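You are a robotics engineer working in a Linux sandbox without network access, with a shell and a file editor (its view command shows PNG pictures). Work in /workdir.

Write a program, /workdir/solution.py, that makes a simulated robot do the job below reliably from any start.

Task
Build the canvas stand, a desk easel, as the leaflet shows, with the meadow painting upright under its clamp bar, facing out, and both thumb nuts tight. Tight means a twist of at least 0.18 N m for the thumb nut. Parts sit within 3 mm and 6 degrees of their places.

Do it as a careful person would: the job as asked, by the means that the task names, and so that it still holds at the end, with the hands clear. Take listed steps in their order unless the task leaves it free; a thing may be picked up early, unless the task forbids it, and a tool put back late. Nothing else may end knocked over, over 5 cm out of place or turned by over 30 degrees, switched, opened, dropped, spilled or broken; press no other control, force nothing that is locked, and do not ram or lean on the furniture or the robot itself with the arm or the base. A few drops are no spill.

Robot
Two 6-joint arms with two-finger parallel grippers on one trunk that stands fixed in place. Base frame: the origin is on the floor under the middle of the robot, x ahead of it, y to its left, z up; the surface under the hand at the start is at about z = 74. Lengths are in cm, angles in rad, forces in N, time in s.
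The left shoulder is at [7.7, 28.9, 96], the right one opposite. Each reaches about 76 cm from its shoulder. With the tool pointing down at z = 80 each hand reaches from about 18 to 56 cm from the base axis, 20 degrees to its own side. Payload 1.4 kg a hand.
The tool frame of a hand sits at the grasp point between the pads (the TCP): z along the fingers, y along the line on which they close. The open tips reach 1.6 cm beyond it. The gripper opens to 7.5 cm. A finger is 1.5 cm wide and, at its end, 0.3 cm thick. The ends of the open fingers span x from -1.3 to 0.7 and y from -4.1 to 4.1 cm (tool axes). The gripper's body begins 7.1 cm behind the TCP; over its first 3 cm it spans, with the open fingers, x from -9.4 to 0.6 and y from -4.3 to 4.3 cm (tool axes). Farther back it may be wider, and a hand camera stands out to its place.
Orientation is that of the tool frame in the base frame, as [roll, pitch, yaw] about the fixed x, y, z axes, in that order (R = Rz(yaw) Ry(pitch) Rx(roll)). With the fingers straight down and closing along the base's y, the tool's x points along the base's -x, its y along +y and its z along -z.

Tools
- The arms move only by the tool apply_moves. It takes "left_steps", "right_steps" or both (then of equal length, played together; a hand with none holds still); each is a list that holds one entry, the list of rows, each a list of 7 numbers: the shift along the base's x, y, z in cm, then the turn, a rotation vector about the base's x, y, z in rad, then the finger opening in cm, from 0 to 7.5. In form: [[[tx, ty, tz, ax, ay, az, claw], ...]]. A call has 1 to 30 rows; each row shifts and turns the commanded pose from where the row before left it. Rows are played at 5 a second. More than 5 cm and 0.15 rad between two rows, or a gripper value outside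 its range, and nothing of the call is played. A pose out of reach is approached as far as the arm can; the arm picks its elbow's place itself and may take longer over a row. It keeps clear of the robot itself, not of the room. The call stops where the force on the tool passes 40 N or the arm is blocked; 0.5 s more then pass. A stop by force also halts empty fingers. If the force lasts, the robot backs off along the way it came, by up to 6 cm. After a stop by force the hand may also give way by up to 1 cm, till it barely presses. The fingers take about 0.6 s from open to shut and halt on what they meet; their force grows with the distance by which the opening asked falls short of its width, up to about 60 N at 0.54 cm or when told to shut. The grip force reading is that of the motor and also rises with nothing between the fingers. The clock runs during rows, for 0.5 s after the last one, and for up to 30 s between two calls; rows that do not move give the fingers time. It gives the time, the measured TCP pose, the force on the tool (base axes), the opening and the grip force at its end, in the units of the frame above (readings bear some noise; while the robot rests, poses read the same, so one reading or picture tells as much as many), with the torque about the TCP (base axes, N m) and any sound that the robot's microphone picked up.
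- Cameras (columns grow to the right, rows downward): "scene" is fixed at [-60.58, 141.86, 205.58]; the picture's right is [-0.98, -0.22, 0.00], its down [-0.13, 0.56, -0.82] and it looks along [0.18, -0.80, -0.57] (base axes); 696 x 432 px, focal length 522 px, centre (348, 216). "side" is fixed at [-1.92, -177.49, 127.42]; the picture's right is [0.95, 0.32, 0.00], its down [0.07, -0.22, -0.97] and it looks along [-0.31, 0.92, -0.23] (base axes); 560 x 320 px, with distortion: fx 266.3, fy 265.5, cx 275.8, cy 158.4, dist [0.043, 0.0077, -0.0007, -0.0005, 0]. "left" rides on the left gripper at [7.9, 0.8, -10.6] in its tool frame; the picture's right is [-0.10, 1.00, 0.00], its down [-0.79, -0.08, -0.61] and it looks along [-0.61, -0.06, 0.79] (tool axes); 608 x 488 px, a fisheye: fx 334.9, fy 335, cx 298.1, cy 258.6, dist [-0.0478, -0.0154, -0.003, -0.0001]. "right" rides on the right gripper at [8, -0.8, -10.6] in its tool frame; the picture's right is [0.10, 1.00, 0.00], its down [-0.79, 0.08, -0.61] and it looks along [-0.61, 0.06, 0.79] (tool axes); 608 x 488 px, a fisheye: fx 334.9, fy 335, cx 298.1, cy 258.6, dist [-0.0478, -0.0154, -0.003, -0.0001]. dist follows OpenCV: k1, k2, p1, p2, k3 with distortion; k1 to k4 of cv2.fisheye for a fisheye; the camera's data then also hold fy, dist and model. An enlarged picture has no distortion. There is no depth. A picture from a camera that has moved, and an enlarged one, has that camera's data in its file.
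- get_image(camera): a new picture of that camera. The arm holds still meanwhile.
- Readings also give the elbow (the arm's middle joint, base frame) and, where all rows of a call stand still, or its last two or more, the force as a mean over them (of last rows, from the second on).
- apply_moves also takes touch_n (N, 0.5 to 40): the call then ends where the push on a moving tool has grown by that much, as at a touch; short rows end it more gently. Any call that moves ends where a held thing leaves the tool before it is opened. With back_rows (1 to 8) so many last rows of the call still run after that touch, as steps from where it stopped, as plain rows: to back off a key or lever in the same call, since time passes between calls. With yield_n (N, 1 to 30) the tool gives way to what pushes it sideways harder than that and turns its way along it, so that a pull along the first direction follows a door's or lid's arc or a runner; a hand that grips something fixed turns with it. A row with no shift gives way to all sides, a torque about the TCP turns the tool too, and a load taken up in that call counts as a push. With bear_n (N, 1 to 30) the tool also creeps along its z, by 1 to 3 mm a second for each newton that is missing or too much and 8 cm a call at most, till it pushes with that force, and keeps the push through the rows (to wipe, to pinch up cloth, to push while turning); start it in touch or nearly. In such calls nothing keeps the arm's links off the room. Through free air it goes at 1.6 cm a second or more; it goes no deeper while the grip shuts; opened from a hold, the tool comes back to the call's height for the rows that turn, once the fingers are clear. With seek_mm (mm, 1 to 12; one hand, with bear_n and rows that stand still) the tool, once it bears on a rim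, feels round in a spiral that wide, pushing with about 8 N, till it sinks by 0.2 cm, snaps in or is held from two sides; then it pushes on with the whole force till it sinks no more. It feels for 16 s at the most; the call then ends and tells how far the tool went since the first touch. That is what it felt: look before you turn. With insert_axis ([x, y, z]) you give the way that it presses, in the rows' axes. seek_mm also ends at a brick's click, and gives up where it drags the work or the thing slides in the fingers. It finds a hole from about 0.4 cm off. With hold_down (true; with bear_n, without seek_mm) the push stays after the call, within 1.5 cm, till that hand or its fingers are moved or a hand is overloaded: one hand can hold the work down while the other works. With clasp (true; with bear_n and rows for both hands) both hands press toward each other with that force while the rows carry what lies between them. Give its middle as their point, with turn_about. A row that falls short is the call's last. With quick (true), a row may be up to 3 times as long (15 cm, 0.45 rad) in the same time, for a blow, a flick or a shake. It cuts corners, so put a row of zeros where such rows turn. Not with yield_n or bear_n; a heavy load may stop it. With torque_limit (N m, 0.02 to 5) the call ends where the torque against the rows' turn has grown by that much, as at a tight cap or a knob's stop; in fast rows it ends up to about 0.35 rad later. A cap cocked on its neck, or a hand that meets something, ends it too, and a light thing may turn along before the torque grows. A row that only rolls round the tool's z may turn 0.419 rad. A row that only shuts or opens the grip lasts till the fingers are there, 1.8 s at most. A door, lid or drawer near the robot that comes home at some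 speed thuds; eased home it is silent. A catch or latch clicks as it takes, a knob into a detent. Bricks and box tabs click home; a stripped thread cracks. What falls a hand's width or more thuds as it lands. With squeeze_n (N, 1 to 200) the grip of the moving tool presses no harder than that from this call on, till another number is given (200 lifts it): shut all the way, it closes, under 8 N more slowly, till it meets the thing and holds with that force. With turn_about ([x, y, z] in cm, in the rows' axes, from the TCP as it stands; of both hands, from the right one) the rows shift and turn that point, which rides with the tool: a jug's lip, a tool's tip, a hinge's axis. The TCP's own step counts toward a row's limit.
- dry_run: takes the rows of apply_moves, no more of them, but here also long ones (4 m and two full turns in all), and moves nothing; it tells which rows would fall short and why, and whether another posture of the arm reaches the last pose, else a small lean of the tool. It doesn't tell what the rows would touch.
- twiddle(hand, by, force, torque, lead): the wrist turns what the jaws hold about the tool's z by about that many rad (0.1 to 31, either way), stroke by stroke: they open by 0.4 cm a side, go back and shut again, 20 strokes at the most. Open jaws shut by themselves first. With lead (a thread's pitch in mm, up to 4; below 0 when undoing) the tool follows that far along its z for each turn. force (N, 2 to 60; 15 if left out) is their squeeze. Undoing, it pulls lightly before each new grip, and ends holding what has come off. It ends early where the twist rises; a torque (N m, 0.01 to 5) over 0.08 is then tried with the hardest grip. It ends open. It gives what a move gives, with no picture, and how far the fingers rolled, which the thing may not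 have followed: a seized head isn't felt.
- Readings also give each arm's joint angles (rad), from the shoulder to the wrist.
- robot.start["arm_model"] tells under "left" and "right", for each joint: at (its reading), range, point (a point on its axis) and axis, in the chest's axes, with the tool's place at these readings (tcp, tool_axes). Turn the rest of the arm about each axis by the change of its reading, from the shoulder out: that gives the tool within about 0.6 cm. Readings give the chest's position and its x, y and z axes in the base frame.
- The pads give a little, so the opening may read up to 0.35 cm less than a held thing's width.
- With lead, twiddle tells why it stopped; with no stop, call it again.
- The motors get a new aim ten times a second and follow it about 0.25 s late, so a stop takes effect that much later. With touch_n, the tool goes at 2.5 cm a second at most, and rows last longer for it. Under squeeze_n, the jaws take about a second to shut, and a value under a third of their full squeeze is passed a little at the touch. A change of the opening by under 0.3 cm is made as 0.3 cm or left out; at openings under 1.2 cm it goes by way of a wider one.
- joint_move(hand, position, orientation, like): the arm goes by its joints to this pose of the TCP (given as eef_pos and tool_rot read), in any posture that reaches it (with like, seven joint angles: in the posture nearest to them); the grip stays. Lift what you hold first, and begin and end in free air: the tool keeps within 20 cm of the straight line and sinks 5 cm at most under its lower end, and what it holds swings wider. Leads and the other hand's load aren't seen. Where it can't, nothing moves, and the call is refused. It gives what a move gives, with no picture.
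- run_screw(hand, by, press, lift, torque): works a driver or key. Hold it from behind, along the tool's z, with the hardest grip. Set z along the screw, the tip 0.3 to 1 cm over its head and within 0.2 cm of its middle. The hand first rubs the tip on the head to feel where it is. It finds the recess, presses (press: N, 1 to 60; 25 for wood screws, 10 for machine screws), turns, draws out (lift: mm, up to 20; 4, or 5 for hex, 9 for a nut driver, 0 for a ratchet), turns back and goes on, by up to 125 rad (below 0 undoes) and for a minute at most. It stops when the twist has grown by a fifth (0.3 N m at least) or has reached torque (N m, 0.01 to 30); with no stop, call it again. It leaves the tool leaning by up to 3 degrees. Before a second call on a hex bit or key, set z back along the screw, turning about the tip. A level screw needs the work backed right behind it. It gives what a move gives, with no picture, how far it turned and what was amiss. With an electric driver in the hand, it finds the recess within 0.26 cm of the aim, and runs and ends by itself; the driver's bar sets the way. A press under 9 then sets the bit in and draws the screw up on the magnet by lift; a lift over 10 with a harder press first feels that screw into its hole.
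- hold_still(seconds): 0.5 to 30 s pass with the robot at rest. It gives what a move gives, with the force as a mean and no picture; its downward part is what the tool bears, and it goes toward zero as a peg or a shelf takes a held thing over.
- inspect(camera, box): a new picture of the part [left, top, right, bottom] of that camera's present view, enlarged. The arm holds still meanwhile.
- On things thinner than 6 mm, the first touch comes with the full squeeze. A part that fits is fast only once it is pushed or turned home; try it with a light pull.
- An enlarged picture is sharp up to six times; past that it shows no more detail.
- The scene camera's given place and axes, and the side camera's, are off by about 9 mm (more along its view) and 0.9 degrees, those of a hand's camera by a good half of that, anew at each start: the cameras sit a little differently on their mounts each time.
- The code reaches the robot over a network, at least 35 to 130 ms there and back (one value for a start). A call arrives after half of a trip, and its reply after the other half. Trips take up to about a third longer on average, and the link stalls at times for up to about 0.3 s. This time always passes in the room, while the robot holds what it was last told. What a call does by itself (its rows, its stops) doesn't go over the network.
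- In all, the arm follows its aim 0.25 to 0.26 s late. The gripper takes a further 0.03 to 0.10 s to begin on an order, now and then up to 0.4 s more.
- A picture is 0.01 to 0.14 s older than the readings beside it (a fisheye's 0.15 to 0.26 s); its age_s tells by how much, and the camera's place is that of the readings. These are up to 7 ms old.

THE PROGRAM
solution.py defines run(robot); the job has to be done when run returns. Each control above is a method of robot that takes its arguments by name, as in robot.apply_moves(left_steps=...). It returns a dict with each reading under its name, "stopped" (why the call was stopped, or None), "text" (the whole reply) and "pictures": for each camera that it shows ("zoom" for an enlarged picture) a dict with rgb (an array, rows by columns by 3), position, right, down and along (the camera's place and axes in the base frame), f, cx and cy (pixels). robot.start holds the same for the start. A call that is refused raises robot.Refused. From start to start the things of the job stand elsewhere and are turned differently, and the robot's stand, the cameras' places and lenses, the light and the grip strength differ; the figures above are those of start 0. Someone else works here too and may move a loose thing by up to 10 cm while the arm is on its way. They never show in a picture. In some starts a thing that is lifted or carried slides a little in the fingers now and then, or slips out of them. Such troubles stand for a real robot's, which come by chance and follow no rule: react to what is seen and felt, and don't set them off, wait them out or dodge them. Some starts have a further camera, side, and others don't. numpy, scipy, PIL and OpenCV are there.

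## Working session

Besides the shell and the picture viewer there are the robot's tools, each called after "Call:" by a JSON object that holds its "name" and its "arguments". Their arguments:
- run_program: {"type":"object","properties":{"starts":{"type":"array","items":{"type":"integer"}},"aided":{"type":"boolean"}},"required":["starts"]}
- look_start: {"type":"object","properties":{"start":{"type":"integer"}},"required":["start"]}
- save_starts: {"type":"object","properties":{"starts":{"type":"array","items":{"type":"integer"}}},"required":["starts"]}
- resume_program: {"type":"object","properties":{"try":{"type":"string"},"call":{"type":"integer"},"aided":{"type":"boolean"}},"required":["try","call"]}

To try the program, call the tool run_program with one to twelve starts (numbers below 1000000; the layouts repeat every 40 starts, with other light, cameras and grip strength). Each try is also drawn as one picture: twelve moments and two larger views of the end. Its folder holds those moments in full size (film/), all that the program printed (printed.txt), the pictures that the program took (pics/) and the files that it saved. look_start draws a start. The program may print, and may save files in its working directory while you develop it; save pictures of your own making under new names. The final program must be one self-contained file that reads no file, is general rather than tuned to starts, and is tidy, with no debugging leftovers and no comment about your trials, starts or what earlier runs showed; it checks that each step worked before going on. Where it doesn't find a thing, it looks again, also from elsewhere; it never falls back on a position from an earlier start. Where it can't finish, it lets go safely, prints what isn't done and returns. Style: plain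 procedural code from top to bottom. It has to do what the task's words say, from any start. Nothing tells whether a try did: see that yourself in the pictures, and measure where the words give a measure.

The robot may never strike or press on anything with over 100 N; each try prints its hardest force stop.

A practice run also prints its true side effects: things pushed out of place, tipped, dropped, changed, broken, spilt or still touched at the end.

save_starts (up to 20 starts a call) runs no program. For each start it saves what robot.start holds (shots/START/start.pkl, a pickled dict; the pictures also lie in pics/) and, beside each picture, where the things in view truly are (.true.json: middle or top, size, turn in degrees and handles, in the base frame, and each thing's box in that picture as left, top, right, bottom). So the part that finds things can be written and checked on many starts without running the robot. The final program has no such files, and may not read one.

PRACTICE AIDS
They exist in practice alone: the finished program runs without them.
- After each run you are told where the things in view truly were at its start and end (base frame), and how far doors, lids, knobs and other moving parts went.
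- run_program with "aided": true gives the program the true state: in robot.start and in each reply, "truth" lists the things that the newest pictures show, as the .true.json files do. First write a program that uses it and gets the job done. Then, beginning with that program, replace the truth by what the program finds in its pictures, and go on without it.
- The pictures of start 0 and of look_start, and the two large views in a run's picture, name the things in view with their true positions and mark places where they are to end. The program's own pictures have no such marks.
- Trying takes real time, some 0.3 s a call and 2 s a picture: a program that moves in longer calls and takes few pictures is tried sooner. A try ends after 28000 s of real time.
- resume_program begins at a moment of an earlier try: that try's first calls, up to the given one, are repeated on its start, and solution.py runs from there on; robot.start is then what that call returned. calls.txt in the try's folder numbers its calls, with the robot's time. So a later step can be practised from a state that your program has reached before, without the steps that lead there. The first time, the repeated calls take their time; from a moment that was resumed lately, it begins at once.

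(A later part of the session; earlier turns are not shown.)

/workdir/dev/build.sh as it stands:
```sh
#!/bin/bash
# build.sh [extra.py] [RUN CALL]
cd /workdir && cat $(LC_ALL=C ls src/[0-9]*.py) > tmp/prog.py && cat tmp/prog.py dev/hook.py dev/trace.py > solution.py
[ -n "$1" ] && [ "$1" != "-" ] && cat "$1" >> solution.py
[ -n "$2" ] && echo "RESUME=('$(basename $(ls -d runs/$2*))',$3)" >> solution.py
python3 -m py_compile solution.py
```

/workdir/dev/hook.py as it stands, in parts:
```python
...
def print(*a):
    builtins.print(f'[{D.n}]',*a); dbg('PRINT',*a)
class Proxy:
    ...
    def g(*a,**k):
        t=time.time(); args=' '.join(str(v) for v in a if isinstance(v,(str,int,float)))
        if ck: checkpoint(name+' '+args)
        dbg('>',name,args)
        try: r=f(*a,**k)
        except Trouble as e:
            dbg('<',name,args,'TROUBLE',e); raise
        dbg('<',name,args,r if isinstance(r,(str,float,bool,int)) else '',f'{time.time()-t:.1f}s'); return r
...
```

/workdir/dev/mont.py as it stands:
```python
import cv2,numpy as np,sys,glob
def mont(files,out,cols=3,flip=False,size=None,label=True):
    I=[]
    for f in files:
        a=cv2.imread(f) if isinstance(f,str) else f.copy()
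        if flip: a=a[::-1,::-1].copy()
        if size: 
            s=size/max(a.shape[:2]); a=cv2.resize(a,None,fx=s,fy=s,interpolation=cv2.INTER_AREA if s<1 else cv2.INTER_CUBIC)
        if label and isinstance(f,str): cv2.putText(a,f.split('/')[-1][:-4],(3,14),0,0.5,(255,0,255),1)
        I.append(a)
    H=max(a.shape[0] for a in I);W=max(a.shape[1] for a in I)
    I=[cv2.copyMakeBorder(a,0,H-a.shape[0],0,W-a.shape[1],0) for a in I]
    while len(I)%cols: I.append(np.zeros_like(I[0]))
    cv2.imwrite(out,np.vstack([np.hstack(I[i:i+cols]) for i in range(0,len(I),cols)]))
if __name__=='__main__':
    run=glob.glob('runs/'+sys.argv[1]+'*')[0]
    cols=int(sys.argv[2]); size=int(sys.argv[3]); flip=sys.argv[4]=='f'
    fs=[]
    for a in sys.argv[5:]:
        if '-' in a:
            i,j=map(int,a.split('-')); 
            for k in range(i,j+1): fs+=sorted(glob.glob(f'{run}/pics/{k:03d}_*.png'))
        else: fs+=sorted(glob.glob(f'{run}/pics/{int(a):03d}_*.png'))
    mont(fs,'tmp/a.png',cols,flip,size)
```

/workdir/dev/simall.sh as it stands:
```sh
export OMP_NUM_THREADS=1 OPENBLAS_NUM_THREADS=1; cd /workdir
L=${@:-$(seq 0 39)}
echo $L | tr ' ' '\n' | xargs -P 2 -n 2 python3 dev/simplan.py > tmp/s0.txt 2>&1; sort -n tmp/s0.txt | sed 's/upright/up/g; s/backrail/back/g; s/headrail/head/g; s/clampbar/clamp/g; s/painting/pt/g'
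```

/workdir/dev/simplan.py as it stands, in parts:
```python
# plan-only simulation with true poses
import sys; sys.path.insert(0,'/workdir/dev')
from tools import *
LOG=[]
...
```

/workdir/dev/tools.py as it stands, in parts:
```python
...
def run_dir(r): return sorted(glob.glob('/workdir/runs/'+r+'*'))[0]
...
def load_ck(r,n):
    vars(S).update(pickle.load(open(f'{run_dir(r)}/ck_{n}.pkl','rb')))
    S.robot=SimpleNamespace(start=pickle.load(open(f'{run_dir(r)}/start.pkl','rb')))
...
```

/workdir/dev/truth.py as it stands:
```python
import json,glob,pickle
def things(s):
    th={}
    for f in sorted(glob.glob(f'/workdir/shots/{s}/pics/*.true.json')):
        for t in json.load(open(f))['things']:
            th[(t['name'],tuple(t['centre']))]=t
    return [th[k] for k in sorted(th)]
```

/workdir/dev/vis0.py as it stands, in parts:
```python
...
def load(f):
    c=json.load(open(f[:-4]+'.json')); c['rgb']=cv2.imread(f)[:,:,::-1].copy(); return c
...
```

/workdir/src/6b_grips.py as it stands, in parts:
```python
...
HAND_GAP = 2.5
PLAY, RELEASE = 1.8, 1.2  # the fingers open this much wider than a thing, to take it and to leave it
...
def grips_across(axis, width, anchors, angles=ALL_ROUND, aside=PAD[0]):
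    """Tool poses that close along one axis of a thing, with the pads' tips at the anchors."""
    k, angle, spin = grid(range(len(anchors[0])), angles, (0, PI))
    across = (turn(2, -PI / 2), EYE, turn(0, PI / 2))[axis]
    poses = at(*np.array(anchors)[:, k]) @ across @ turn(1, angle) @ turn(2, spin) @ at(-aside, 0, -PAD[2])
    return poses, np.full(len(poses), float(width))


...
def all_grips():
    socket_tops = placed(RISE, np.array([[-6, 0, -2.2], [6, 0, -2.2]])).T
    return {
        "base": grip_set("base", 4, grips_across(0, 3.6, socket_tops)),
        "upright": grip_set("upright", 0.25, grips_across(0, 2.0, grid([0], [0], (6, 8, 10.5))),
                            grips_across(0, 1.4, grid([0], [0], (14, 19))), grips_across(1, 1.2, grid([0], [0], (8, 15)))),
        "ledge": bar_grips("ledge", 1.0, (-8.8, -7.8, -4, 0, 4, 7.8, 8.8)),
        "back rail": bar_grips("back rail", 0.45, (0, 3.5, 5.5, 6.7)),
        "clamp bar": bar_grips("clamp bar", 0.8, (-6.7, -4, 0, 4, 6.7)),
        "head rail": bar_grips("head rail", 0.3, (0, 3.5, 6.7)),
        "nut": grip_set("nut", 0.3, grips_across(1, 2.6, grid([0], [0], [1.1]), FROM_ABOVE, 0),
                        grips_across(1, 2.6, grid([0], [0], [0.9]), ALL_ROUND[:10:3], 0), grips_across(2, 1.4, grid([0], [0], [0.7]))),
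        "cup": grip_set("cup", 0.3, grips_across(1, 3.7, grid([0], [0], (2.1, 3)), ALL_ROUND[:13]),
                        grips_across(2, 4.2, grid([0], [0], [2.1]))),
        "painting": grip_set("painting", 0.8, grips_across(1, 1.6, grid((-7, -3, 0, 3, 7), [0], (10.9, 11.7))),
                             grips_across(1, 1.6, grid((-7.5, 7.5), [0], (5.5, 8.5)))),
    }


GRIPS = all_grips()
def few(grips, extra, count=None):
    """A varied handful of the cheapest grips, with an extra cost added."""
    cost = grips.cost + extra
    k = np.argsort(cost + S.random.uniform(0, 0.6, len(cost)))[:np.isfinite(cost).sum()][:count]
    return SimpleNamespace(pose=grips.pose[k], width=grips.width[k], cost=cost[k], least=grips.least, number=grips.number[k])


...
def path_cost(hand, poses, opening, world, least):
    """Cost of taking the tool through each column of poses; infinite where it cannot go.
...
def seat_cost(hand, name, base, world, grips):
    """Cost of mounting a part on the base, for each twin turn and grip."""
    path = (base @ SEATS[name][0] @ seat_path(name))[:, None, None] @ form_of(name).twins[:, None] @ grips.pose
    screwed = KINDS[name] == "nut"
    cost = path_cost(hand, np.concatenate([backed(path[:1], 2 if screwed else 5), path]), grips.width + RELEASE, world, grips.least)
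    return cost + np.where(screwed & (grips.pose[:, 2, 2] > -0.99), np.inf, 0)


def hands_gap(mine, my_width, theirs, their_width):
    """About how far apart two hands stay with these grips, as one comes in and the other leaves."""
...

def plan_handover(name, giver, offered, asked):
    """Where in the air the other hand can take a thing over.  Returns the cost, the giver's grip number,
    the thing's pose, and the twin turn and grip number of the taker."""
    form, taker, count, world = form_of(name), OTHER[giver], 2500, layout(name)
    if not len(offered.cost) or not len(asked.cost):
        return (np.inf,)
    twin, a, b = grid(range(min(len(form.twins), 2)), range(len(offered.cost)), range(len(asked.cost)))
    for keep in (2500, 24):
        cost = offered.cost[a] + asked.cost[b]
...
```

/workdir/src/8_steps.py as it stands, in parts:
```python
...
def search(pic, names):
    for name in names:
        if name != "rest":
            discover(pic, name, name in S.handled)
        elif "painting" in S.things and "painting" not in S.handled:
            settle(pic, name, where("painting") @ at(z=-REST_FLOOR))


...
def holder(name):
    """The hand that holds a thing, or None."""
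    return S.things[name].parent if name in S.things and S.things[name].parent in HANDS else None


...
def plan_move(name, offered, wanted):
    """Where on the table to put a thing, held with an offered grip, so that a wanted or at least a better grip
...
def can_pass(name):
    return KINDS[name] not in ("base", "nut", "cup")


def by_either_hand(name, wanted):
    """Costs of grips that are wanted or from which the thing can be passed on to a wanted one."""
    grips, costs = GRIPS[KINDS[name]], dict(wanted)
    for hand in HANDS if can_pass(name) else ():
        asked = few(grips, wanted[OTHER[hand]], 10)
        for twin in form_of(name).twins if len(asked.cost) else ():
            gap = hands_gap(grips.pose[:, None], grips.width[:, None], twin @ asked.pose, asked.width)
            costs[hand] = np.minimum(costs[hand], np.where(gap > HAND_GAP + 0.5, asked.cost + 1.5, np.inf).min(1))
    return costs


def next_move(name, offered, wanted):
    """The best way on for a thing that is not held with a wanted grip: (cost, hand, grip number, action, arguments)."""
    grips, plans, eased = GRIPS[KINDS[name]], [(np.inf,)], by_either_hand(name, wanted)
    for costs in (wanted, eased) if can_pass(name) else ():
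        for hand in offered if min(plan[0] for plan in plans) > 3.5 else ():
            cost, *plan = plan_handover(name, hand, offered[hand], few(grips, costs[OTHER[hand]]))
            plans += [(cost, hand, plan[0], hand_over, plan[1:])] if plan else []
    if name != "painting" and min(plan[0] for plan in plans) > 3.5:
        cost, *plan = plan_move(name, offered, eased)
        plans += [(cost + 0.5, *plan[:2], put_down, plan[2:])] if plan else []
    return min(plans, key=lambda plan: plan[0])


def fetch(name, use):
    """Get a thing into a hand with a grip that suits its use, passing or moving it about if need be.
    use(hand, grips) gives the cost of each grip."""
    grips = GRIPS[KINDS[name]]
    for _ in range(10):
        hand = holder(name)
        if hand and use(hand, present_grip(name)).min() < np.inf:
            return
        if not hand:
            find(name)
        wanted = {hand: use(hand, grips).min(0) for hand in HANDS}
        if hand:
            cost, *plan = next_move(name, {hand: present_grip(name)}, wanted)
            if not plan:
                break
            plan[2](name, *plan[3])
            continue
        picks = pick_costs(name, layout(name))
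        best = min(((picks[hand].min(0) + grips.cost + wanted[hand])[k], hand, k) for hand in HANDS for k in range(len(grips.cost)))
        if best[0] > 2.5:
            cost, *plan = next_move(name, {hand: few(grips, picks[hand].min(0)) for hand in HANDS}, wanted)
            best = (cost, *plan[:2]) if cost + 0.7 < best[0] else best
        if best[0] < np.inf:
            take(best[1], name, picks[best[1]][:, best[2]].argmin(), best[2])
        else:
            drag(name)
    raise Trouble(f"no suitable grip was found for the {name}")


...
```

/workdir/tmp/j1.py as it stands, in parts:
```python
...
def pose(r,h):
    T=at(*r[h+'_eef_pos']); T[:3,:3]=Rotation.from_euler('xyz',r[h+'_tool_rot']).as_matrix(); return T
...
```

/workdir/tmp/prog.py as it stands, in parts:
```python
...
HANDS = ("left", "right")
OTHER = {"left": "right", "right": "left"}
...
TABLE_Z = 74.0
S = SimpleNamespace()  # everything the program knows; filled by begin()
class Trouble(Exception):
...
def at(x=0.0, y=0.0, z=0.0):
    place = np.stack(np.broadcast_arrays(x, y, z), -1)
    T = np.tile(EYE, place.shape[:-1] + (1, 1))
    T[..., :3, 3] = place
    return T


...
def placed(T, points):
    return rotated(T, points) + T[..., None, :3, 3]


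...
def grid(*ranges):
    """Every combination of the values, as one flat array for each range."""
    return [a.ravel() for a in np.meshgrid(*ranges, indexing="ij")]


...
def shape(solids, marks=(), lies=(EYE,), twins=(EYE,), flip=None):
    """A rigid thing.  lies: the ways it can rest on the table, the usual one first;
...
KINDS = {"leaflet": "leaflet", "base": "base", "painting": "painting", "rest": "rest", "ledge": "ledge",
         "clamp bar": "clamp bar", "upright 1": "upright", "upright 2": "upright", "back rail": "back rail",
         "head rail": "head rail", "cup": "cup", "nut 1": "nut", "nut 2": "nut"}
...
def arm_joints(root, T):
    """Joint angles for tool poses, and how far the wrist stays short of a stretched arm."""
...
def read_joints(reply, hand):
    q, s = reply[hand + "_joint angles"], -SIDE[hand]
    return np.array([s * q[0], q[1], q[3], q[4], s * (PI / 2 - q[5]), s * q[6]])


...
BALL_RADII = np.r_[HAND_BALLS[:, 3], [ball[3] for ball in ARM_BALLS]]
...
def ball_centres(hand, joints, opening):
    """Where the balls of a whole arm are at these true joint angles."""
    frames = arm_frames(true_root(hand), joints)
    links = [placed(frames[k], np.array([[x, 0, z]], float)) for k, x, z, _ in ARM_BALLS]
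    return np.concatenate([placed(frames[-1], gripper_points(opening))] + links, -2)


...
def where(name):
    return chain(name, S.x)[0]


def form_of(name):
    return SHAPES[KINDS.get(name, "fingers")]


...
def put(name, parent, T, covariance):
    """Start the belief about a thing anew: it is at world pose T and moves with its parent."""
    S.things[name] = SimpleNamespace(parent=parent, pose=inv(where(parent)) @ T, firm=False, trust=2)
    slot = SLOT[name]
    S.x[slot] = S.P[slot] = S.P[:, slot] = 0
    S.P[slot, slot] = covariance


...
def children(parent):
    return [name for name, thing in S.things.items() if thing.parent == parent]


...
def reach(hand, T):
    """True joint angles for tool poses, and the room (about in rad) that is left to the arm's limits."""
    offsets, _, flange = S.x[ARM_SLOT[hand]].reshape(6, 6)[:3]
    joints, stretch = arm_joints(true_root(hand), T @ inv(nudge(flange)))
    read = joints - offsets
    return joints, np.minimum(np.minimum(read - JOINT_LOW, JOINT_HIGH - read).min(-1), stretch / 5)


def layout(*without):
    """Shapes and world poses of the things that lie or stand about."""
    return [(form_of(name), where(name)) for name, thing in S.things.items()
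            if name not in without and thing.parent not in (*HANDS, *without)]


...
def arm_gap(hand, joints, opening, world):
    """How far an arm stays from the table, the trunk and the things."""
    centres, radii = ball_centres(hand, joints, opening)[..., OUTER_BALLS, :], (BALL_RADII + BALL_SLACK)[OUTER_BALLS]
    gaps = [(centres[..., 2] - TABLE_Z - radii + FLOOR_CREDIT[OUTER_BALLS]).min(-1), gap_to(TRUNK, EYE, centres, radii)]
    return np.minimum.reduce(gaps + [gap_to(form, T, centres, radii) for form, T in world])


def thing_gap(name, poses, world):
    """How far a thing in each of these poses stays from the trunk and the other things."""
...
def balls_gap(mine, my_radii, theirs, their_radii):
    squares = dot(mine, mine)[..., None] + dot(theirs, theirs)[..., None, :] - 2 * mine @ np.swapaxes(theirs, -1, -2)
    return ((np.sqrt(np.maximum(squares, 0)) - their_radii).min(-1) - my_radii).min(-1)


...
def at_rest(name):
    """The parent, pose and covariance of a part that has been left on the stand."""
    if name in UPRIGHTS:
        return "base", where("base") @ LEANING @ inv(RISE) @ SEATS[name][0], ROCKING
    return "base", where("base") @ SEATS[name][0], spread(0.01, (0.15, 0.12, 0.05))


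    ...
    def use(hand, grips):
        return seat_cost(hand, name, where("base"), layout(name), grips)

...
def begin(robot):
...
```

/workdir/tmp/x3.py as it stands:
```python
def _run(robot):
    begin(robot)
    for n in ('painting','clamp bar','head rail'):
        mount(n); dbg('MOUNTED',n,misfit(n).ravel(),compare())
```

```bash
cd /workdir; python3 - <<'E'
p='src/6b_grips.py'; s=open(p).read()
i=s.index('def plan_handover(')
s=s[:i]+'''def air_poses(name, count):
    """Random poses of a thing in the air between the arms."""
    poses = at(*S.random.uniform((26, -28, 88), (54, 28, 118), (count, 3)).T)
    poses[:, :3, :3] = Rotation.from_quat(S.random.normal(size=(count, 4))).as_matrix()
    return poses @ at(*-form_of(name).middle)


def pass_costs(name, giver, offered, asked):
    """Rough cost of passing a thing on, for each offered grip, twin turn and asked grip."""
    poses, theirs = air_poses(name, 1200), form_of(name).twins[:, None] @ asked.pose
    reached = np.array([reach(OTHER[giver], T @ theirs)[1] > 0.13 for T in poses[:, None, None]], np.float32)
    costs = np.full((len(offered.cost), *theirs.shape[:2]), np.inf)
    for k, (grip, width) in enumerate(zip(offered.pose, offered.width)):
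        shared = reached[reach(giver, poses @ grip)[1] > 0.13].sum(0) + 1e-3
        gap = hands_gap(grip, width, theirs, asked.width)
        costs[k] = np.where((gap > HAND_GAP) & (shared > 1), 1 / np.maximum(gap, 1) + 2 / np.sqrt(shared), np.inf)
    return costs + asked.cost


def plan_handover(name, giver, offered, asked):
    """Where in the air the other hand can take a thing over.  Returns the cost, the giver's grip number,
    the thing's pose, and the twin turn and grip number of the taker."""
    if not len(offered.cost) or not len(asked.cost):
        return (np.inf,)
    form, taker, world, poses = form_of(name), OTHER[giver], layout(name), air_poses(name, 4000)
    costs = pass_costs(name, giver, offered, asked) + offered.cost[:, None, None]
    order = np.argsort(costs + S.random.uniform(0, 0.7, costs.shape), None)[:min(20, np.isfinite(costs).sum())]
    if not len(order):
        return (np.inf,)
    a, twin, b = np.unravel_index(order, costs.shape)
    mine, theirs = (np.stack([grips, grips @ at(z=-5)]) for grips in (offered.pose[a], form.twins[twin] @ asked.pose[b]))
    total = costs[a, twin, b] + sum(path_cost(hand, poses[:, None] @ way[:, None], 0, None, 0.7)
                                    for hand, way in ((giver, mine), (taker, theirs)))
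    for p, k in zip(*np.unravel_index(np.argsort(total, None)[:min(150, np.isfinite(total).sum())], total.shape)):
        my_joints, their_joints = reach(giver, poses[p] @ mine[:, k])[0], reach(taker, poses[p] @ theirs[:, k])[0]
        my_opening, their_opening = offered.width[a[k]] + PLAY, asked.width[b[k]] + PLAY
        gaps = balls_gap(ball_centres(giver, my_joints[:, None], my_opening), BALL_RADII,
                         ball_centres(taker, their_joints, their_opening), BALL_RADII)
        if min(gaps.min(), arm_gap(giver, my_joints, my_opening, world).min(), arm_gap(taker, their_joints, their_opening, world).min(),
               thing_gap(name, poses[p][None], world)[0], placed(poses[p], form.skin)[:, 2].min() - TABLE_Z - 3) > HAND_GAP:
            return total[p, k], offered.number[a[k]], poses[p], twin[k], asked.number[b[k]]
    return (np.inf,)


'''
s=s.replace('''grips_across(1, 1.6, grid((-7.5, 7.5), [0], (5.5, 8.5)))),''','''grips_across(1, 1.6, grid((-7.5, 7.5), [0], (5.5, 8.5))), grips_across(1, 1.6, grid((-4, 4), [0], [1.6]))),''')
open(p,'w').write(s)
p='src/8_steps.py'; s=open(p).read()
i=s.index('def by_either_hand('); j=s.index('def fetch(')
s=s[:i]+'''def by_either_hand(name, wanted):
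    """Costs of grips that are wanted or from which the thing can be passed on to a wanted one."""
    grips, costs = GRIPS[KINDS[name]], dict(wanted)
    for hand in HANDS if can_pass(name) else ():
        asked = few(grips, wanted[OTHER[hand]], 24)
        if len(asked.cost):
            costs[hand] = np.minimum(costs[hand], 1.5 + pass_costs(name, hand, grips, asked).min((1, 2)))
    return costs


def next_move(name, offered, wanted):
    """The best way on for a thing that is not held with a wanted grip: (cost, hand, grip number, action, arguments)."""
    grips, plans = GRIPS[KINDS[name]], []
    for steps in range(3 if name == "painting" else 2):
        wanted = by_either_hand(name, wanted) if steps else wanted
        for hand in offered if can_pass(name) else ():
            cost, *plan = plan_handover(name, hand, offered[hand], few(grips, wanted[OTHER[hand]], 100))
            plans += [(cost, hand, plan[0], hand_over, plan[1:])] if plan else []
        if steps and name != "painting":
            cost, *plan = plan_move(name, offered, wanted)
            plans += [(cost + 0.5, *plan[:2], put_down, plan[2:])] if plan else []
        if plans:
            return min(plans, key=lambda plan: plan[0])
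    return (np.inf,)


'''+s[j:]
s=s.replace("{hand: few(grips, picks[hand].min(0)) for hand in HANDS}, wanted)\n            best","{hand: few(grips, picks[hand].min(0), 100) for hand in HANDS}, wanted)\n            best")
open(p,'w').write(s)
E
dev/build.sh tmp/x3.py 013 667; cat > tmp/r4.py <<'E'
import sys; sys.path.insert(0,'/workdir/dev')
from simplan import *
print({k:len(g.cost) for k,g in GRIPS.items()})
for i in range(3):
    load_ck('013',667); S.random=np.random.default_rng(i)
    for p in children('base'): put(p,*at_rest(p))
    t=time.time(); LOG.clear(); n='painting'
    G.fetch(n,lambda h,g: seat_cost(h,n,where('base'),layout(n),g)); print(LOG,holder(n),time.time()-t)
E
python3 tmp/r4.py; time bash dev/simall.sh
```

```text
{'base': 44, 'upright': 299, 'ledge': 430, 'back rail': 336, 'clamp bar': 452, 'head rail': 279, 'nut': 83, 'cup': 106, 'painting': 350}
['R:painting~1^^'] right 5.430229187011719
['R:painting^^'] right 5.239047527313232
['R:painting^^'] right 5.31318211555481
0 edge 19 site [ 41. -14.] 113 L:base> R:base> L:up1^ R:up2^ L:ledge^^ R:pt~1 R:nut1> 20s []
1 edge 17 site [ 45.5 -12. ] 113 R:back> L:base> R:base> L:up1^ L:up2^ L:nut1> 21s ['the ledge is out of reach [21.9 25.5]']
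2 edge 34 site [ 47. -14.] 97 R:nut1> L:base> R:base> L:up1^ R:up2^ R:pt~6 R:nut2> 18s []
3 edge 24 site [ 47. -14.] 97 R:base> R:base> R:up2^ R:ledge^ R:back^ R:pt~2 15s []
4 edge 23 site [ 47. -10.] 113 R:base> L:up1^ R:up2^ L:ledge^^ R:nut1> 18s []
5 edge 32 site [ 45.5 -14. ] 104 R:back> R:base> L:up1^ L:up2^ L:ledge^^ R:pt~6 R:nut1> 19s []
6 edge 31 site [ 42.5 -24. ] 97 R:head> R:nut1> L:base> R:base> L:up1^ L:up2^ L:ledge> R:ledge^ R:pt~1 L:nut2> 23s ['the clamp bar is out of reach [ 76.7 -14.3]']
7 edge 26 site [ 39.5 -10. ] 104 R:back> L:base> R:base> L:up1^ L:up2^ L:ledge^ R:nut1> 17s []
8 edge 28 site [42.5 24. ] 83 L:up1> R:up2> L:base> L:base> R:up2^ R:pt^ 16s ['the ledge is out of reach [65.  39.6]']
9 edge 34 site [ 50. -24.] 104 R:head> R:base> L:up1^ L:up2^ R:pt~5 15s []
10 edge 33 site [ 45.5 -24. ] 97 R:back> R:clamp> R:base> R:base> R:up1^ L:up2^ R:back^ R:pt~4 19s []
11 edge 25 site [ 38. -28.] 97 R:clamp> R:head> L:base> R:base> L:up1^ L:up2^ L:ledge^^ R:pt~1 L:nut2> 28s []
12 edge 23 site [ 38. -10.] 113 R:back> R:base> R:up1^ L:up2^ L:ledge^^ 24s []
13 edge 29 site [ 41. -26.] 97 R:back> L:clamp> R:base> R:up1^ L:up2^ R:pt~3 19s []
14 edge 28 site [ 41. -12.] 104 R:back> L:base> R:base> L:up1^ R:up2^ R:pt~4 19s ['the nut 2 is out of reach [69.5 -1.2]']
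15 edge 38 site [ 48.5 -28. ] 90 R:back> R:head> R:clamp> L:up1^ L:up2^ L:ledge^^ R:pt~3 L:cup> 30s ['base: the base is out of reach']
16 edge 35 site [ 44. -20.] 90 R:back> R:base> L:up2^ L:ledge^^ R:pt~1 L:nut2> 22s ['the head rail is out of reach [ 73.9 -34.8]']
17 edge 38 site [48.5 28. ] 90 R:ledge> L:cup> L:base> L:base> L:up1^ L:up2^^ R:ledge^^ R:back^ R:pt~4^^^ R:clamp^ R:head^ R:nut2> R:nut2> 39s []
18 edge 24 site [ 44. -10.] 113 R:back> R:base> L:up1^ R:up2^ L:ledge^^ 20s []
19 edge 22 site [ 38. -16.] 104 R:back> R:clamp> R:base> R:up1^ L:up2^ L:ledge^^ 25s []
20 edge 27 site [ 42.5 -24. ] 97 R:clamp> R:head> R:base> L:up1^ L:ledge^^ L:nut2> 24s []
21 edge 29 site [41. 12.] 76 L:nut1> L:base> L:up1^ L:up2> L:ledge> L:ledge^ R:pt^ 25s ['the back rail is out of reach [68.4  7. ]']
22 edge 32 site [ 44. -28.] 97 R:clamp> R:head> L:base> R:base> L:up1^ L:up2^ L:ledge^^ R:pt~3 L:nut2> 22s []
23 edge 24 site [ 38. -12.] 113 R:clamp> L:base> R:base> L:up1^ L:up2^ R:ledge^ R:back^ R:pt~3 18s []
24 edge 21 site [ 44. -10.] 113 R:head> L:base> R:base> L:up1^ L:up2^ R:back^ R:pt~1 R:nut2> 20s []
25 edge 23 site [ 41. -14.] 104 R:clamp> L:base> R:base> L:up1^ L:up2^ L:ledge^^ R:pt~2 18s ['the nut 2 is out of reach [69.3 -1.1]']
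26 edge 33 site [ 44. -28.] 90 R:back> R:head> R:base> L:up1^ L:up2^ R:pt~4 15s []
27 edge 32 site [ 42.5 -28. ] 90 R:head> R:base> R:base> L:up1^ L:up2^ L:ledge> R:ledge^ R:pt~3 L:nut1> L:nut2> 20s []
28 edge 28 site [ 41. -12.] 104 L:base> R:base> L:up1^ L:up2^ L:ledge^^ R:back^ R:pt~4 R:nut2> 17s []
29 edge 34 site [44. 28.] 90 L:up1> L:up2> L:ledge> L:base> L:base> L:ledge^ R:pt^ R:clamp^ 13s []
30 edge 27 site [ 47. -10.] 113 R:back> L:base> R:base> R:up1^ L:up2^ L:ledge^^ R:pt~2 19s []
31 edge 27 site [41. 10.] 67 L:up2> R:base> L:base> L:up1^ L:ledge^ L:back^ L:pt~7 L:nut1> 17s []
32 edge 24 site [ 39.5 -10. ] 113 R:base> R:up1^ L:up2^ L:ledge^^ R:pt~2 R:nut1> 15s []
33 edge 23 site [ 42.5 -22. ] 97 R:base> R:up1^ R:ledge^ R:pt~1 11s []
34 edge 31 site [ 44. -20.] 104 R:back> R:clamp> R:clamp> R:base> L:up1^ L:up2^ L:ledge> R:ledge^ R:pt~2 R:nut1> 21s []
35 edge 27 site [ 38. -28.] 90 R:clamp> L:base> R:base> L:up1^ L:up2^ L:ledge^^ R:pt~1 19s ['the nut 2 is out of reach [72.  -6.1]']
36 edge 29 site [44. 28.] 90 L:ledge> R:base> L:base> L:up1^ R:up2^ L:ledge^ R:pt~1^^^ R:clamp^ R:nut2> 26s []
37 edge 33 site [ 45.5 -14. ] 104 R:back> L:base> R:base> L:up1^ L:up2^ L:ledge> R:ledge^ R:pt~4 L:nut1> 21s []
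38 edge 22 site [ 39.5 -10. ] 104 R:base> R:up1^ R:up2^ L:ledge^^ R:back^ L:nut1> 19s []
39 edge 30 site [ 45.5 -12. ] 97 R:clamp> L:base> R:base> R:pt~2 14s []
real	6m52.139s
user	12m31.760s
sys	0m24.775s
```

Call:
{"name": "resume_program", "arguments": {"try": "013_start0", "call": 667, "aided": true}}

```text
start 0: the program crashed; ended at 1099 s after 211 calls; force stops 0; side effects: ez clamp is still touched; picture: runs/017_start0/film.png
truly, at the start (base frame, cm): easel base middle [54.0, -8.5, 77.2], turned -92.0 degrees; easel upright middle [38.0, 9.1, 74.6], turned -107.0 degrees; easel upright middle [36.2, 18.5, 74.6], turned -86.0 degrees; easel ledge middle [37.1, 25.5, 75.0], turned -5.0 degrees; back rail middle [31.3, -21.7, 74.9], turned -67.0 degrees; clamp bar middle [28.9, -45.2, 75.0], turned -11.0 degrees; head rail middle [42.2, -34.9, 74.6], turned -15.0 degrees; poppy meadow painting middle [56.7, -31.8, 81.3], turned -100.0 degrees; small brush cup middle [44.5, 45.2, 76.1], turned 178.0 degrees; thumb nut middle [32.8, -1.1, 74.7], turned -120.0 degrees; thumb nut middle [21.7, -22.9, 74.7], turned -69.0 degrees; canvas rest middle [56.7, -31.8, 75.4], turned -100.0 degrees; leaflet middle [65.3, 27.4, 87.3], turned -79.0 degrees
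truly, at the end (base frame, cm): easel base middle [40.5, 28.2, 77.2], turned 90.0 degrees; easel upright middle [36.1, 22.3, 88.0], turned -90.0 degrees; easel upright middle [36.1, 34.3, 88.0], turned 90.0 degrees; easel ledge middle [38.8, 28.3, 81.5], turned 90.0 degrees; back rail middle [35.8, 28.3, 89.3], turned -90.0 degrees; clamp bar middle [34.7, 28.3, 100.4], turned 90.0 degrees; head rail middle [42.2, -34.9, 74.6], turned -15.0 degrees; poppy meadow painting middle [38.3, 28.8, 88.3], turned 91.0 degrees; small brush cup middle [44.5, 45.2, 76.1], turned 178.0 degrees; thumb nut middle [32.8, -1.1, 74.7], turned -120.0 degrees; leaflet middle [65.3, 27.4, 87.3], turned -79.0 degrees
calls 878 clock 1098.0 real 370
Traceback (most recent call last):
  File "solution.py", line 2007, in run
    try: _run(Proxy(robot))
         ~~~~^^^^^^^^^^^^^^
  File "solution.py", line 2025, in _run
    mount(n); dbg('MOUNTED',n,misfit(n).ravel(),compare())
    ~~~~~^^^
  File "solution.py", line 1993, in g
    try: r=f(*a,**k)
           ~^^^^^^^^
  File "solution.py", line 1891, in mount
    thread(name, gates[0], watched)
    ~~~~~~^^^^^^^^^^^^^^^^^^^^^^^^^
  File "solution.py", line 1866, in thread
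    raise Trouble(f"the {name} does not go onto its place")
<run_path>.Trouble: the clamp bar does not go onto its place
```

```bash
cd /workdir; cut -c1-260 runs/017_start0/dbg.txt | grep -v -e CHECKP -e glide -e claw -e absorb -e find | head -64
```

```text
[ 667    0.0] > mount painting
[ 667    0.0] > present painting
[ 667    0.0] > fetch painting
[ 667    0.0] > next_move painting
[ 667    0.0] < next_move painting  2.4s
[ 667    0.0] > take right painting
[ 681  853.8] < take right painting  16.5s
[ 681  853.8] > next_move painting
[ 681  853.8] < next_move painting  1.8s
[ 681  853.8] > hand_over painting
[ 697  883.9] < hand_over painting  30.8s
[ 697  883.9] > next_move painting
[ 697  883.9] < next_move painting  0.3s
[ 697  883.9] > hand_over painting
[ 712  908.0] < hand_over painting  25.2s
[ 712  908.0] < fetch painting  77.4s
[ 715  916.0] < present painting  85.9s
[ 715  916.0] > post_watcher painting
[ 717  922.0] < post_watcher painting True 4.5s
[ 721  925.2]    line_up [-0.46  0.39  1.08 -0.46  0.46  0.91]
[ 722  927.5]    line_up [-0.08  0.14  1.35 -0.08  0.15  1.32]
[ 723  928.4]    line_up [0.02 0.1  1.38 0.02 0.11 1.37]
[ 724  930.8]    press 2 {} from 1.3712708230043233 [ 0.47 -0.28 -0.3   0.47 -0.33 -0.07] [0.4, 0.0, 5.2] []
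[ 726  930.8]    after press [ 0.58 -0.12 -0.22  0.58 -0.13 -0.02]
[ 727  933.2]    press 0.48326104894197497 {} from -0.11673895105802501 [ 0.61 -0.07 -0.33  0.61 -0.06 -0.11] [-0.9, -1.3, 4.3] []
[ 731  933.2]    seated [ 0.59 -0.12 -0.23  0.59 -0.12 -0.02]
[ 731  933.2] > let_go painting base
[ 734  938.9] < let_go painting base  4.9s
[ 734  938.9] < mount painting  119.6s
[ 734  938.9] MOUNTED painting [-0.01 -0.   -0.07 -0.01  0.13  0.04] leaflet:(-1.3,-0.9,0.0) base:(0.7,-0.3,0.1) ledge:(0.8,-0.3,-0.0) clamp bar:(-0.1,-0.5,0.0) upright 1:(0.7,-0.2,-0.0) upright 2:(0.8,-0.2,-0.1) back rail:(0.8,-0.2,0.0) head rail:(0.1,-0.5,-0
[ 734  938.9] > mount clamp bar
[ 734  938.9] > present clamp bar
[ 734  938.9] > fetch clamp bar
[ 734  938.9] > next_move clamp bar
[ 734  938.9] < next_move clamp bar  2.7s
[ 734  938.9] > take right clamp bar
[ 744  955.9] < take right clamp bar  12.3s
[ 744  955.9] > next_move clamp bar
[ 744  955.9] < next_move clamp bar  2.2s
[ 744  955.9] > put_down clamp bar
[ 750  969.9] > let_go clamp bar table
[ 753  973.3] < let_go clamp bar table  3.2s
[ 753  973.3] < put_down clamp bar  18.5s
[ 753  973.3] > take left clamp bar 88
[ 764  993.5] < take left clamp bar 88  16.4s
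[ 764  993.5] < fetch clamp bar  52.3s
[ 766 1001.0] < present clamp bar  62.3s
[ 766 1001.0] > post_watcher clamp bar
[ 768 1010.2] < post_watcher clamp bar True 10.0s
[ 772 1012.3]    line_up [0.03 0.02 6.62 0.03 0.01 6.62]
[ 773 1014.5]    line_up [-0.03  0.01  6.4  -0.03  0.06  6.4 ]
[ 774 1016.7]    press 2 {} from 6.404204773414307 [ 0.04 -0.02  5.5   0.04  0.09  5.51] [-0.5, 0.8, 0.4] []
[ 776 1016.7]    after press [0.05 0.02 5.59 0.05 0.12 5.56]
[ 781 1019.0]    line_up [-0.   -0.19  6.4  -0.   -0.05  6.41]
[ 782 1021.9]    line_up [0.02 0.04 6.48 0.02 0.11 6.45]
[ 783 1024.1]    press 2 {} from 6.466754517126802 [0.   0.07 5.7  0.   0.11 5.68] [0.3, -0.6, 1.0] []
[ 785 1024.1]    after press [-0.04  0.14  5.74 -0.04  0.09  5.67]
[ 790 1026.2]    line_up [-0.03 -0.07  6.49 -0.03 -0.07  6.48]
[ 791 1030.4]    press 2 {} from 6.483735116110751 [-0.01  0.11  5.69 -0.01  0.13  5.68] [-0.7, 0.4, 0.7] []
[ 793 1030.4]    after press [-0.01  0.13  5.81 -0.01  0.1   5.76]
[ 798 1032.7]    line_up [ 0.   -0.01  6.41  0.    0.04  6.44]
[ 799 1036.9]    press 2 {} from 6.427611451353954 [-0.02  0.08  5.61 -0.02  0.14  5.62] [0.8, 0.8, 0.9] []
[ 801 1036.9]    after press [0.   0.07 5.71 0.   0.09 5.68]
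[ 806 1039.3]    line_up [-0.09 -0.22  6.42 -0.09 -0.13  6.44]
```

```bash
cd /workdir; ls runs; cat > tmp/f1.py <<'E'
import sys; sys.path.insert(0,'/workdir/dev')
from tools import *
import matplotlib; matplotlib.use('Agg')
E
python3 -c "import matplotlib" ; cat > tmp/f1.py <<'E'
import sys; sys.path.insert(0,'/workdir/dev')
from tools import *
def rows(run,upto=10**9):
    L=pickle.load(open(run_dir(run)+'/log.pkl','rb')); return [l for l in L if l[0]<=upto]
run=sys.argv[1]
start=pickle.load(open(run_dir(run)+'/start.pkl','rb'))
begin(SimpleNamespace(start=start))
def pose(rep,h):
    T=at(*rep[h+'_eef_pos']); T[:3,:3]=Rotation.from_euler('xyz',rep[h+'_tool_rot']).as_matrix(); return T
C={h:pose(start,h) for h in HANDS}; last={h:read_joints(start,h) for h in HANDS}; lastc=dict(last)
for n,name,kw,rep in rows(run,int(sys.argv[3])):
    if name!='apply_moves': continue
    for h in HANDS:
        if h+'_steps' in kw:
            R=np.array(kw[h+'_steps'][0])
            for r in R:
                C[h][:3,3]+=r[:3]; C[h][:3,:3]=Rotation.from_rotvec(r[3:6]).as_matrix()@C[h][:3,:3]
            c=arm_joints(S.arm[h].root,C[h])[0]; q=read_joints(rep,h)
            if n>=int(sys.argv[2]): print(n,h[0],f'{len(R):2d}','dc',np.round(1000*(c-lastc[h])).astype(int),'dq',np.round(1000*(q-last[h])).astype(int),'lag',np.round(1000*(c-q)).astype(int),(C[h][:3,3]-rep[h+'_eef_pos']).round(2),rep[h+'_ft_force'])
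            last[h]=q; lastc[h]=c
E
python3 tmp/f1.py 009 1 130 | cut -c1-190
```

```text
003_start0
004_start0
005_start0
006_start11
007_start11
008_start0
008_start6
009_start0
010_start0
011_start0
012_start0
013_start0
014_start0
015_start0
016_start0
017_start0
1 l  3 dc [   1   30 -282  252    1   -1] dq [   6   20 -220  197    0    2] lag [ -5  10 -62  55   1  -3] [-0.21 -0.07  1.17] [0.8, 0.0, -0.4]
2 r  3 dc [   1   14 -255  242    1   -2] dq [   0   18 -257  238    0   -2] lag [ 1 -4  2  4  1  0] [-0.17 -0.09  0.1 ] [-1.9, -0.5, -2.5]
3 r 12 dc [-1049  -756   522  -256    -4  -493] dq [-1035  -759   522  -246   -10  -475] lag [-13  -1   2  -6   7 -18] [ 0.01 -0.23  0.03] [-0.8, 0.5, 0.7]
4 l 10 dc [-281 -286  188 -198  312  410] dq [-283 -286  176 -181  300  402] lag [ -3  10 -50  38  13   4] [0.07 0.08 1.01] [-1.5, 0.8, -1.0]
7 l 10 dc [ 855 -280  101  -42 -439  216] dq [ 850 -288  110  -46 -424  212] lag [  2  18 -59  42  -2   8] [-0.03  0.07  0.97] [-0.9, -0.2, -2.0]
10 l  9 dc [ 530  482 -137  139 -197  344] dq [ 532  494 -148  133 -201  348] lag [ -1   7 -48  48   2   4] [-0.14 -0.08  0.95] [-1.8, -1.5, -0.5]
13 l 17 dc [-971  -38 -221   20  227  599] dq [-965  -50 -201   19  217  602] lag [ -7  19 -68  49  12   2] [ 0.02 -0.04  1.01] [0.8, -1.3, 2.4]
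16 l 14 dc [ -329   423  -345  -117    93 -1456] dq [ -335   411  -323  -133   101 -1449] lag [ -1  31 -91  65   4  -5] [ 0.   -0.03  0.94] [-3.3, 4.2, -2.0]
19 l 13 dc [ 438 -345  352   91   46 -714] dq [ 434 -324  314  112   51 -717] lag [  3  10 -53  44  -2  -2] [-0.05  0.15  0.97] [1.6, 0.0, 0.2]
22 l 18 dc [-445 -796 1232 -936  249 1411] dq [-441 -780 1215 -932  239 1405] lag [ -1  -6 -36  40   8   3] [0.1  0.11 1.06] [0.4, 0.3, -0.1]
25 l 15 dc [1345  -98 -429  771 -281 -173] dq [1342 -126 -417  777 -271 -171] lag [  2  22 -48  34  -2   1] [0.03 0.   0.88] [0.4, 0.4, -0.4]
26 r 14 dc [1432  650 -526   58 -319  179] dq [1421  652 -531   54 -304  163] lag [-2 -2  7 -2 -8 -1] [ 0.07 -0.2  -0.05] [-1.1, -2.9, -3.0]
29 r 10 dc [-848 -315  118  -79  494 -197] dq [-850 -317  122  -74  478 -197] lag [ 0  0  2 -7  8 -2] [0.15 0.13 0.02] [2.0, -0.2, 3.0]
32 r 10 dc [-539  510 -149  129  184 -334] dq [-537  513 -157  123  182 -325] lag [ -2  -3  10  -2  10 -11] [-0.13  0.16 -0.12] [-1.6, 1.8, -1.6]
35 r 17 dc [ 984  -69 -197    7 -226 -598] dq [ 979  -68 -190   12 -208 -604] lag [ 2 -3  3 -6 -8 -5] [0.1  0.02 0.09] [0.7, -0.6, -0.9]
38 r 14 dc [ 330  423 -339 -123 -101 1472] dq [ 331  407 -321 -133 -106 1461] lag [  2  13 -15   4  -4   6] [ 0.14  0.16 -0.15] [-1.6, -1.8, -0.7]
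41 r 13 dc [-440 -341  358   82  -47  707] dq [-434 -327  344   87  -51  715] lag [-5 -1 -2 -1  0 -2] [ 0.11 -0.17  0.14] [2.6, 1.3, 2.2]
44 r 18 dc [  463  -775  1166  -880  -257 -1395] dq [  455  -775  1159  -870  -251 -1391] lag [  4  -2   5 -11  -6  -6] [ 0.06 -0.01 -0.02] [1.0, 1.3, 0.2]
47 l  1 dc [0 0 0 0 0 0] dq [-3 -2  3  0  2 -2] lag [  5  24 -51  34  -4   3] [0.05 0.08 0.91] [0.3, 0.5, 0.3]
48 l 14 dc [-870 1035  -14 -515  -20 -396] dq [-864 1072  -43 -520  -26 -389] lag [ -1 -13 -22  38   2  -4] [ 0.15 -0.01  0.91] [-0.1, -0.2, -0.1]
51 l  4 dc [  -5   87   48 -139    5   -9] dq [  -2   91   40 -136    0   -5] lag [ -4 -16 -14  35   7  -8] [ 0.01 -0.03  0.82] [0.8, -0.3, 0.9]
54 l  2 dc [ -5  20   9 -26   5  -3] dq [ -5  22   5 -23   3  -2] lag [ -4 -18 -11  32   9  -9] [ 0.01 -0.    0.81] [-0.6, 0.5, 0.6]
55 l  1 dc [0 0 0 0 0 0] dq [-2  2 -3  3  2 -5] lag [ -2 -20  -8  29   7  -4] [0.03 0.03 0.85] [-1.9, 0.1, 0.5]
56 l  4 dc [   0 -105  -48  152    0    0] dq [  -4 -106  -39  142    0    0] lag [  3 -19 -16  39   7  -4] [0.05 0.14 0.97] [-0.2, 0.7, -1.5]
59 l 23 dc [ 238 -680  817 -146  -16 2112] dq [ 233 -655  813 -156  -10 2087] lag [  8 -43 -12  49   1  21] [0.11 0.14 0.87] [1.2, -1.9, -1.2]
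62 l 12 dc [  12  181   74 -257    2   26] dq [  15  194   63 -261    0   37] lag [  4 -56  -1  53   3  10] [-0.08  0.12  0.88] [0.5, 0.4, 1.9]
63 l  2 dc [ -5  -2   4   2   2 -10] dq [-2  2  7 -6  0  0] lag [  1 -61  -4  62   5   0] [-0.13  0.14  0.98] [-0.3, 0.5, -1.3]
66 l  3 dc [  1  40   8 -48   0  -4] dq [  0  40   7 -45   1  -4] lag [  2 -60  -2  59   4   0] [-0.08  0.07  0.93] [-1.7, -1.6, 10.3]
67 l  1 dc [0 0 0 0 0 0] dq [-1  5  0  0  2 -3] lag [  3 -65  -2  59   2   3] [-0.03  0.06  0.98] [0.1, -0.2, 2.0]
68 l 10 dc [   1 -238  -94  333    0    1] dq [   8 -251  -82  326    2    3] lag [ -4 -53 -15  65   0   1] [-0.12 -0.06  1.08] [-1.3, -0.1, -1.7]
71 l  1 dc [0 0 0 0 0 0] dq [ -1  -4  -3 -10  -2  -3] lag [ -3 -49 -12  75   2   4] [-0.57  0.03  0.96] [3.2, 0.1, 1.7]
72 l 18 dc [  -53   664  -687   288   -20 -1762] dq [  -60   639  -697   328   -19 -1758] lag [  4 -24  -2  35   0   0] [-0.33  0.12  0.9 ] [-1.7, 0.4, 0.3]
75 l  4 dc [  -5  105   47 -138   10  -12] dq [  -8  103   54 -141    2  -19] lag [  7 -22  -9  38   9   6] [0.01 0.33 0.94] [-0.5, 0.6, 0.2]
76 l  2 dc [  4   5 -13   4  10   7] dq [  5  10 -20   7  12   4] lag [  6 -27  -2  35   6  10] [-0.13  0.33  0.97] [0.7, -0.6, 0.3]
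79 l  2 dc [  1  13  17 -30  -2   6] dq [  2   9  15 -23   0   7] lag [  5 -23   0  28   4   8] [-0.11  0.23  0.8 ] [-0.7, -0.1, 1.0]
80 l  2 dc [-3  5  1 -7 -2 -2] dq [-4  5  5 -9  0  0] lag [  6 -23  -4  30   2   7] [0.   0.2  0.85] [-0.5, -0.7, 1.0]
81 l  1 dc [0 0 0 0 0 0] dq [ 2  4 -1  2 -2  0] lag [  4 -27  -3  28   4   7] [0.01 0.17 0.89] [-1.1, -0.6, 3.4]
82 l  4 dc [   0 -122  -36  158    0    0] dq [   5 -121  -32  148    2    1] lag [ -1 -27  -7  38   2   6] [-0.09  0.07  1.06] [0.7, -1.4, -2.3]
85 l 15 dc [990  18 -54 -30 200 762] dq [988   7 -47 -22 194 763] lag [  1 -16 -14  30   8   5] [-0.07  0.21  0.85] [0.6, -0.4, 0.4]
88 l  9 dc [  -3  105   32 -136    8   -2] dq [   0  110   23 -131    7    3] lag [ -2 -21  -5  25   9   0] [-0.02  0.14  0.85] [-0.6, 0.3, -0.3]
91 l  2 dc [ -3  19  10 -33  -2  -4] dq [ -3  21   9 -32   1   0] lag [ -2 -23  -4  24   6  -4] [0.02 0.07 0.82] [-1.1, -0.3, 2.9]
92 l  1 dc [0 0 0 0 0 0] dq [-2 -1  3 -5  2  0] lag [  0 -22  -7  29   4  -4] [0.05 0.11 0.9 ] [-0.5, -0.6, -0.1]
93 l  8 dc [ -16 -110  -71  183   -3  -16] dq [ -14 -109  -64  178   -2  -17] lag [ -2 -23 -14  35   2  -4] [0.07 0.04 1.06] [0.5, 0.1, -1.6]
96 r  1 dc [0 0 0 0 0 0] dq [ 0 -1  7 -9 -2 -1] lag [ 4 -1 -2 -2 -4 -5] [0.04 0.02 0.07] [1.0, 1.1, 0.9]
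97 r 13 dc [-201 1217 -843 -309 -143  645] dq [-195 1216 -843 -313 -143  635] lag [-2  1 -2  2 -5  4] [ 0.09 -0.18  0.  ] [-2.7, -1.6, 0.4]
100 r  4 dc [-26 116 -46 -73  11  -2] dq [-26 113 -40 -76   2   0] lag [-3  4 -8  6  4  3] [ 0.05 -0.   -0.04] [-2.9, -2.6, 1.0]
101 r  2 dc [ 0  3 -6  2 11 -4] dq [-2  4 -7  0  8  0] lag [-1  3 -8  7  7 -2] [ 0.03  0.08 -0.02] [-3.3, -2.5, 0.7]
102 r  2 dc [ 2 -1  0  1  3 -4] dq [ 2  2 -9  8  2  0] lag [ 0  0  2  0  8 -6] [-0.08 -0.01 -0.09] [-3.5, -2.6, 0.9]
105 r  2 dc [ -3  20  -2 -18   1  -5] dq [ 0 17 -4 -8  2 -2] lag [ -3   3   4 -10   7  -9] [ 0.05 -0.05 -0.14] [-2.1, -1.1, 1.7]
106 r  2 dc [ -3   3   2 -11  -1  -4] dq [-4  4  0 -6  2 -3] lag [ -2   2   6 -14   4 -10] [ 0.1  -0.04 -0.08] [-1.9, -2.6, 1.2]
107 r  1 dc [0 0 0 0 0 0] dq [  0   0   9 -17  -2  -4] lag [-2  2 -3  3  6 -6] [ 0.05 -0.05 -0.08] [-0.2, 1.0, 1.9]
108 r  4 dc [ -1 -87 -38 124   1  -1] dq [ -5 -72 -31 143  29  11] lag [  2 -13 -10 -16 -22 -18] [0.75 0.09 1.29] [0.4, 0.1, -7.8]
111 r 22 dc [ -296  -266   362   280  1198 -1642] dq [ -297  -277   361   298  1149 -1627] lag [  3  -2  -8 -34  27 -32] [0.86 0.77 0.72] [0.5, 1.3, -3.5]
114 r 10 dc [  21   85   66 -183   -9  -26] dq [  23   89   59 -171   -2  -28] lag [  1  -5  -2 -47  20 -31] [1.09 0.63 0.76] [-1.3, -1.2, -3.7]
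115 r  2 dc [ -1  -4   9 -13  -8   3] dq [  3   0  11 -19 -10   4] lag [ -3  -9  -4 -41  22 -31] [1.13 0.54 0.91] [1.6, -0.8, -6.3]
118 r  2 dc [ -1  16   3 -23   3  -1] dq [ -5  10   1 -17   1  -6] lag [  1  -3  -1 -47  24 -26] [1.02 0.7  0.76] [1.0, 0.0, -4.0]
119 r  1 dc [0 0 0 0 0 0] dq [  4   0  -1 -28   7 -12] lag [ -3  -3   0 -19  17 -14] [0.39 0.31 0.43] [-0.5, 0.6, -1.9]
120 r  8 dc [ -53 -115  -28  192   16  -70] dq [ -56 -110  -39  181   27  -84] lag [ 1 -9 10 -7  6  0] [-0.13  0.15  0.24] [0.1, 0.2, -1.6]
123 l  1 dc [0 0 0 0 0 0] dq [-2 -1 -2  0 -1  0] lag [  0 -22 -12  35   3  -4] [0.   0.   0.98] [0.5, 0.5, -0.3]
124 r 21 dc [ -807 -1099   111   778  -785  1257] dq [ -807 -1103   122   763  -774  1254] lag [ 0 -5 -1  8 -5  3] [-0.22  0.07  0.06] [0.0, -0.3, -0.2]
125 l 23 dc [-1515   392  -854  -115  -572    69] dq [-1517   384  -852  -105  -568    56] lag [  1 -14 -14  25  -1   9] [0.08 0.04 1.01] [-3.8, 2.0, 0.4]
128 l  4 dc [ -13   68   31 -117   -9    1] dq [ -12   64   35 -122   -7    7] lag [  0 -10 -17  30  -3   3] [ 0.02 -0.03  0.95] [-1.7, 1.6, 1.6]Traceback (most recent call last):
  File "<string>", line 1, in <module>
    import matplotlib
ModuleNotFoundError: No module named 'matplotlib'
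```

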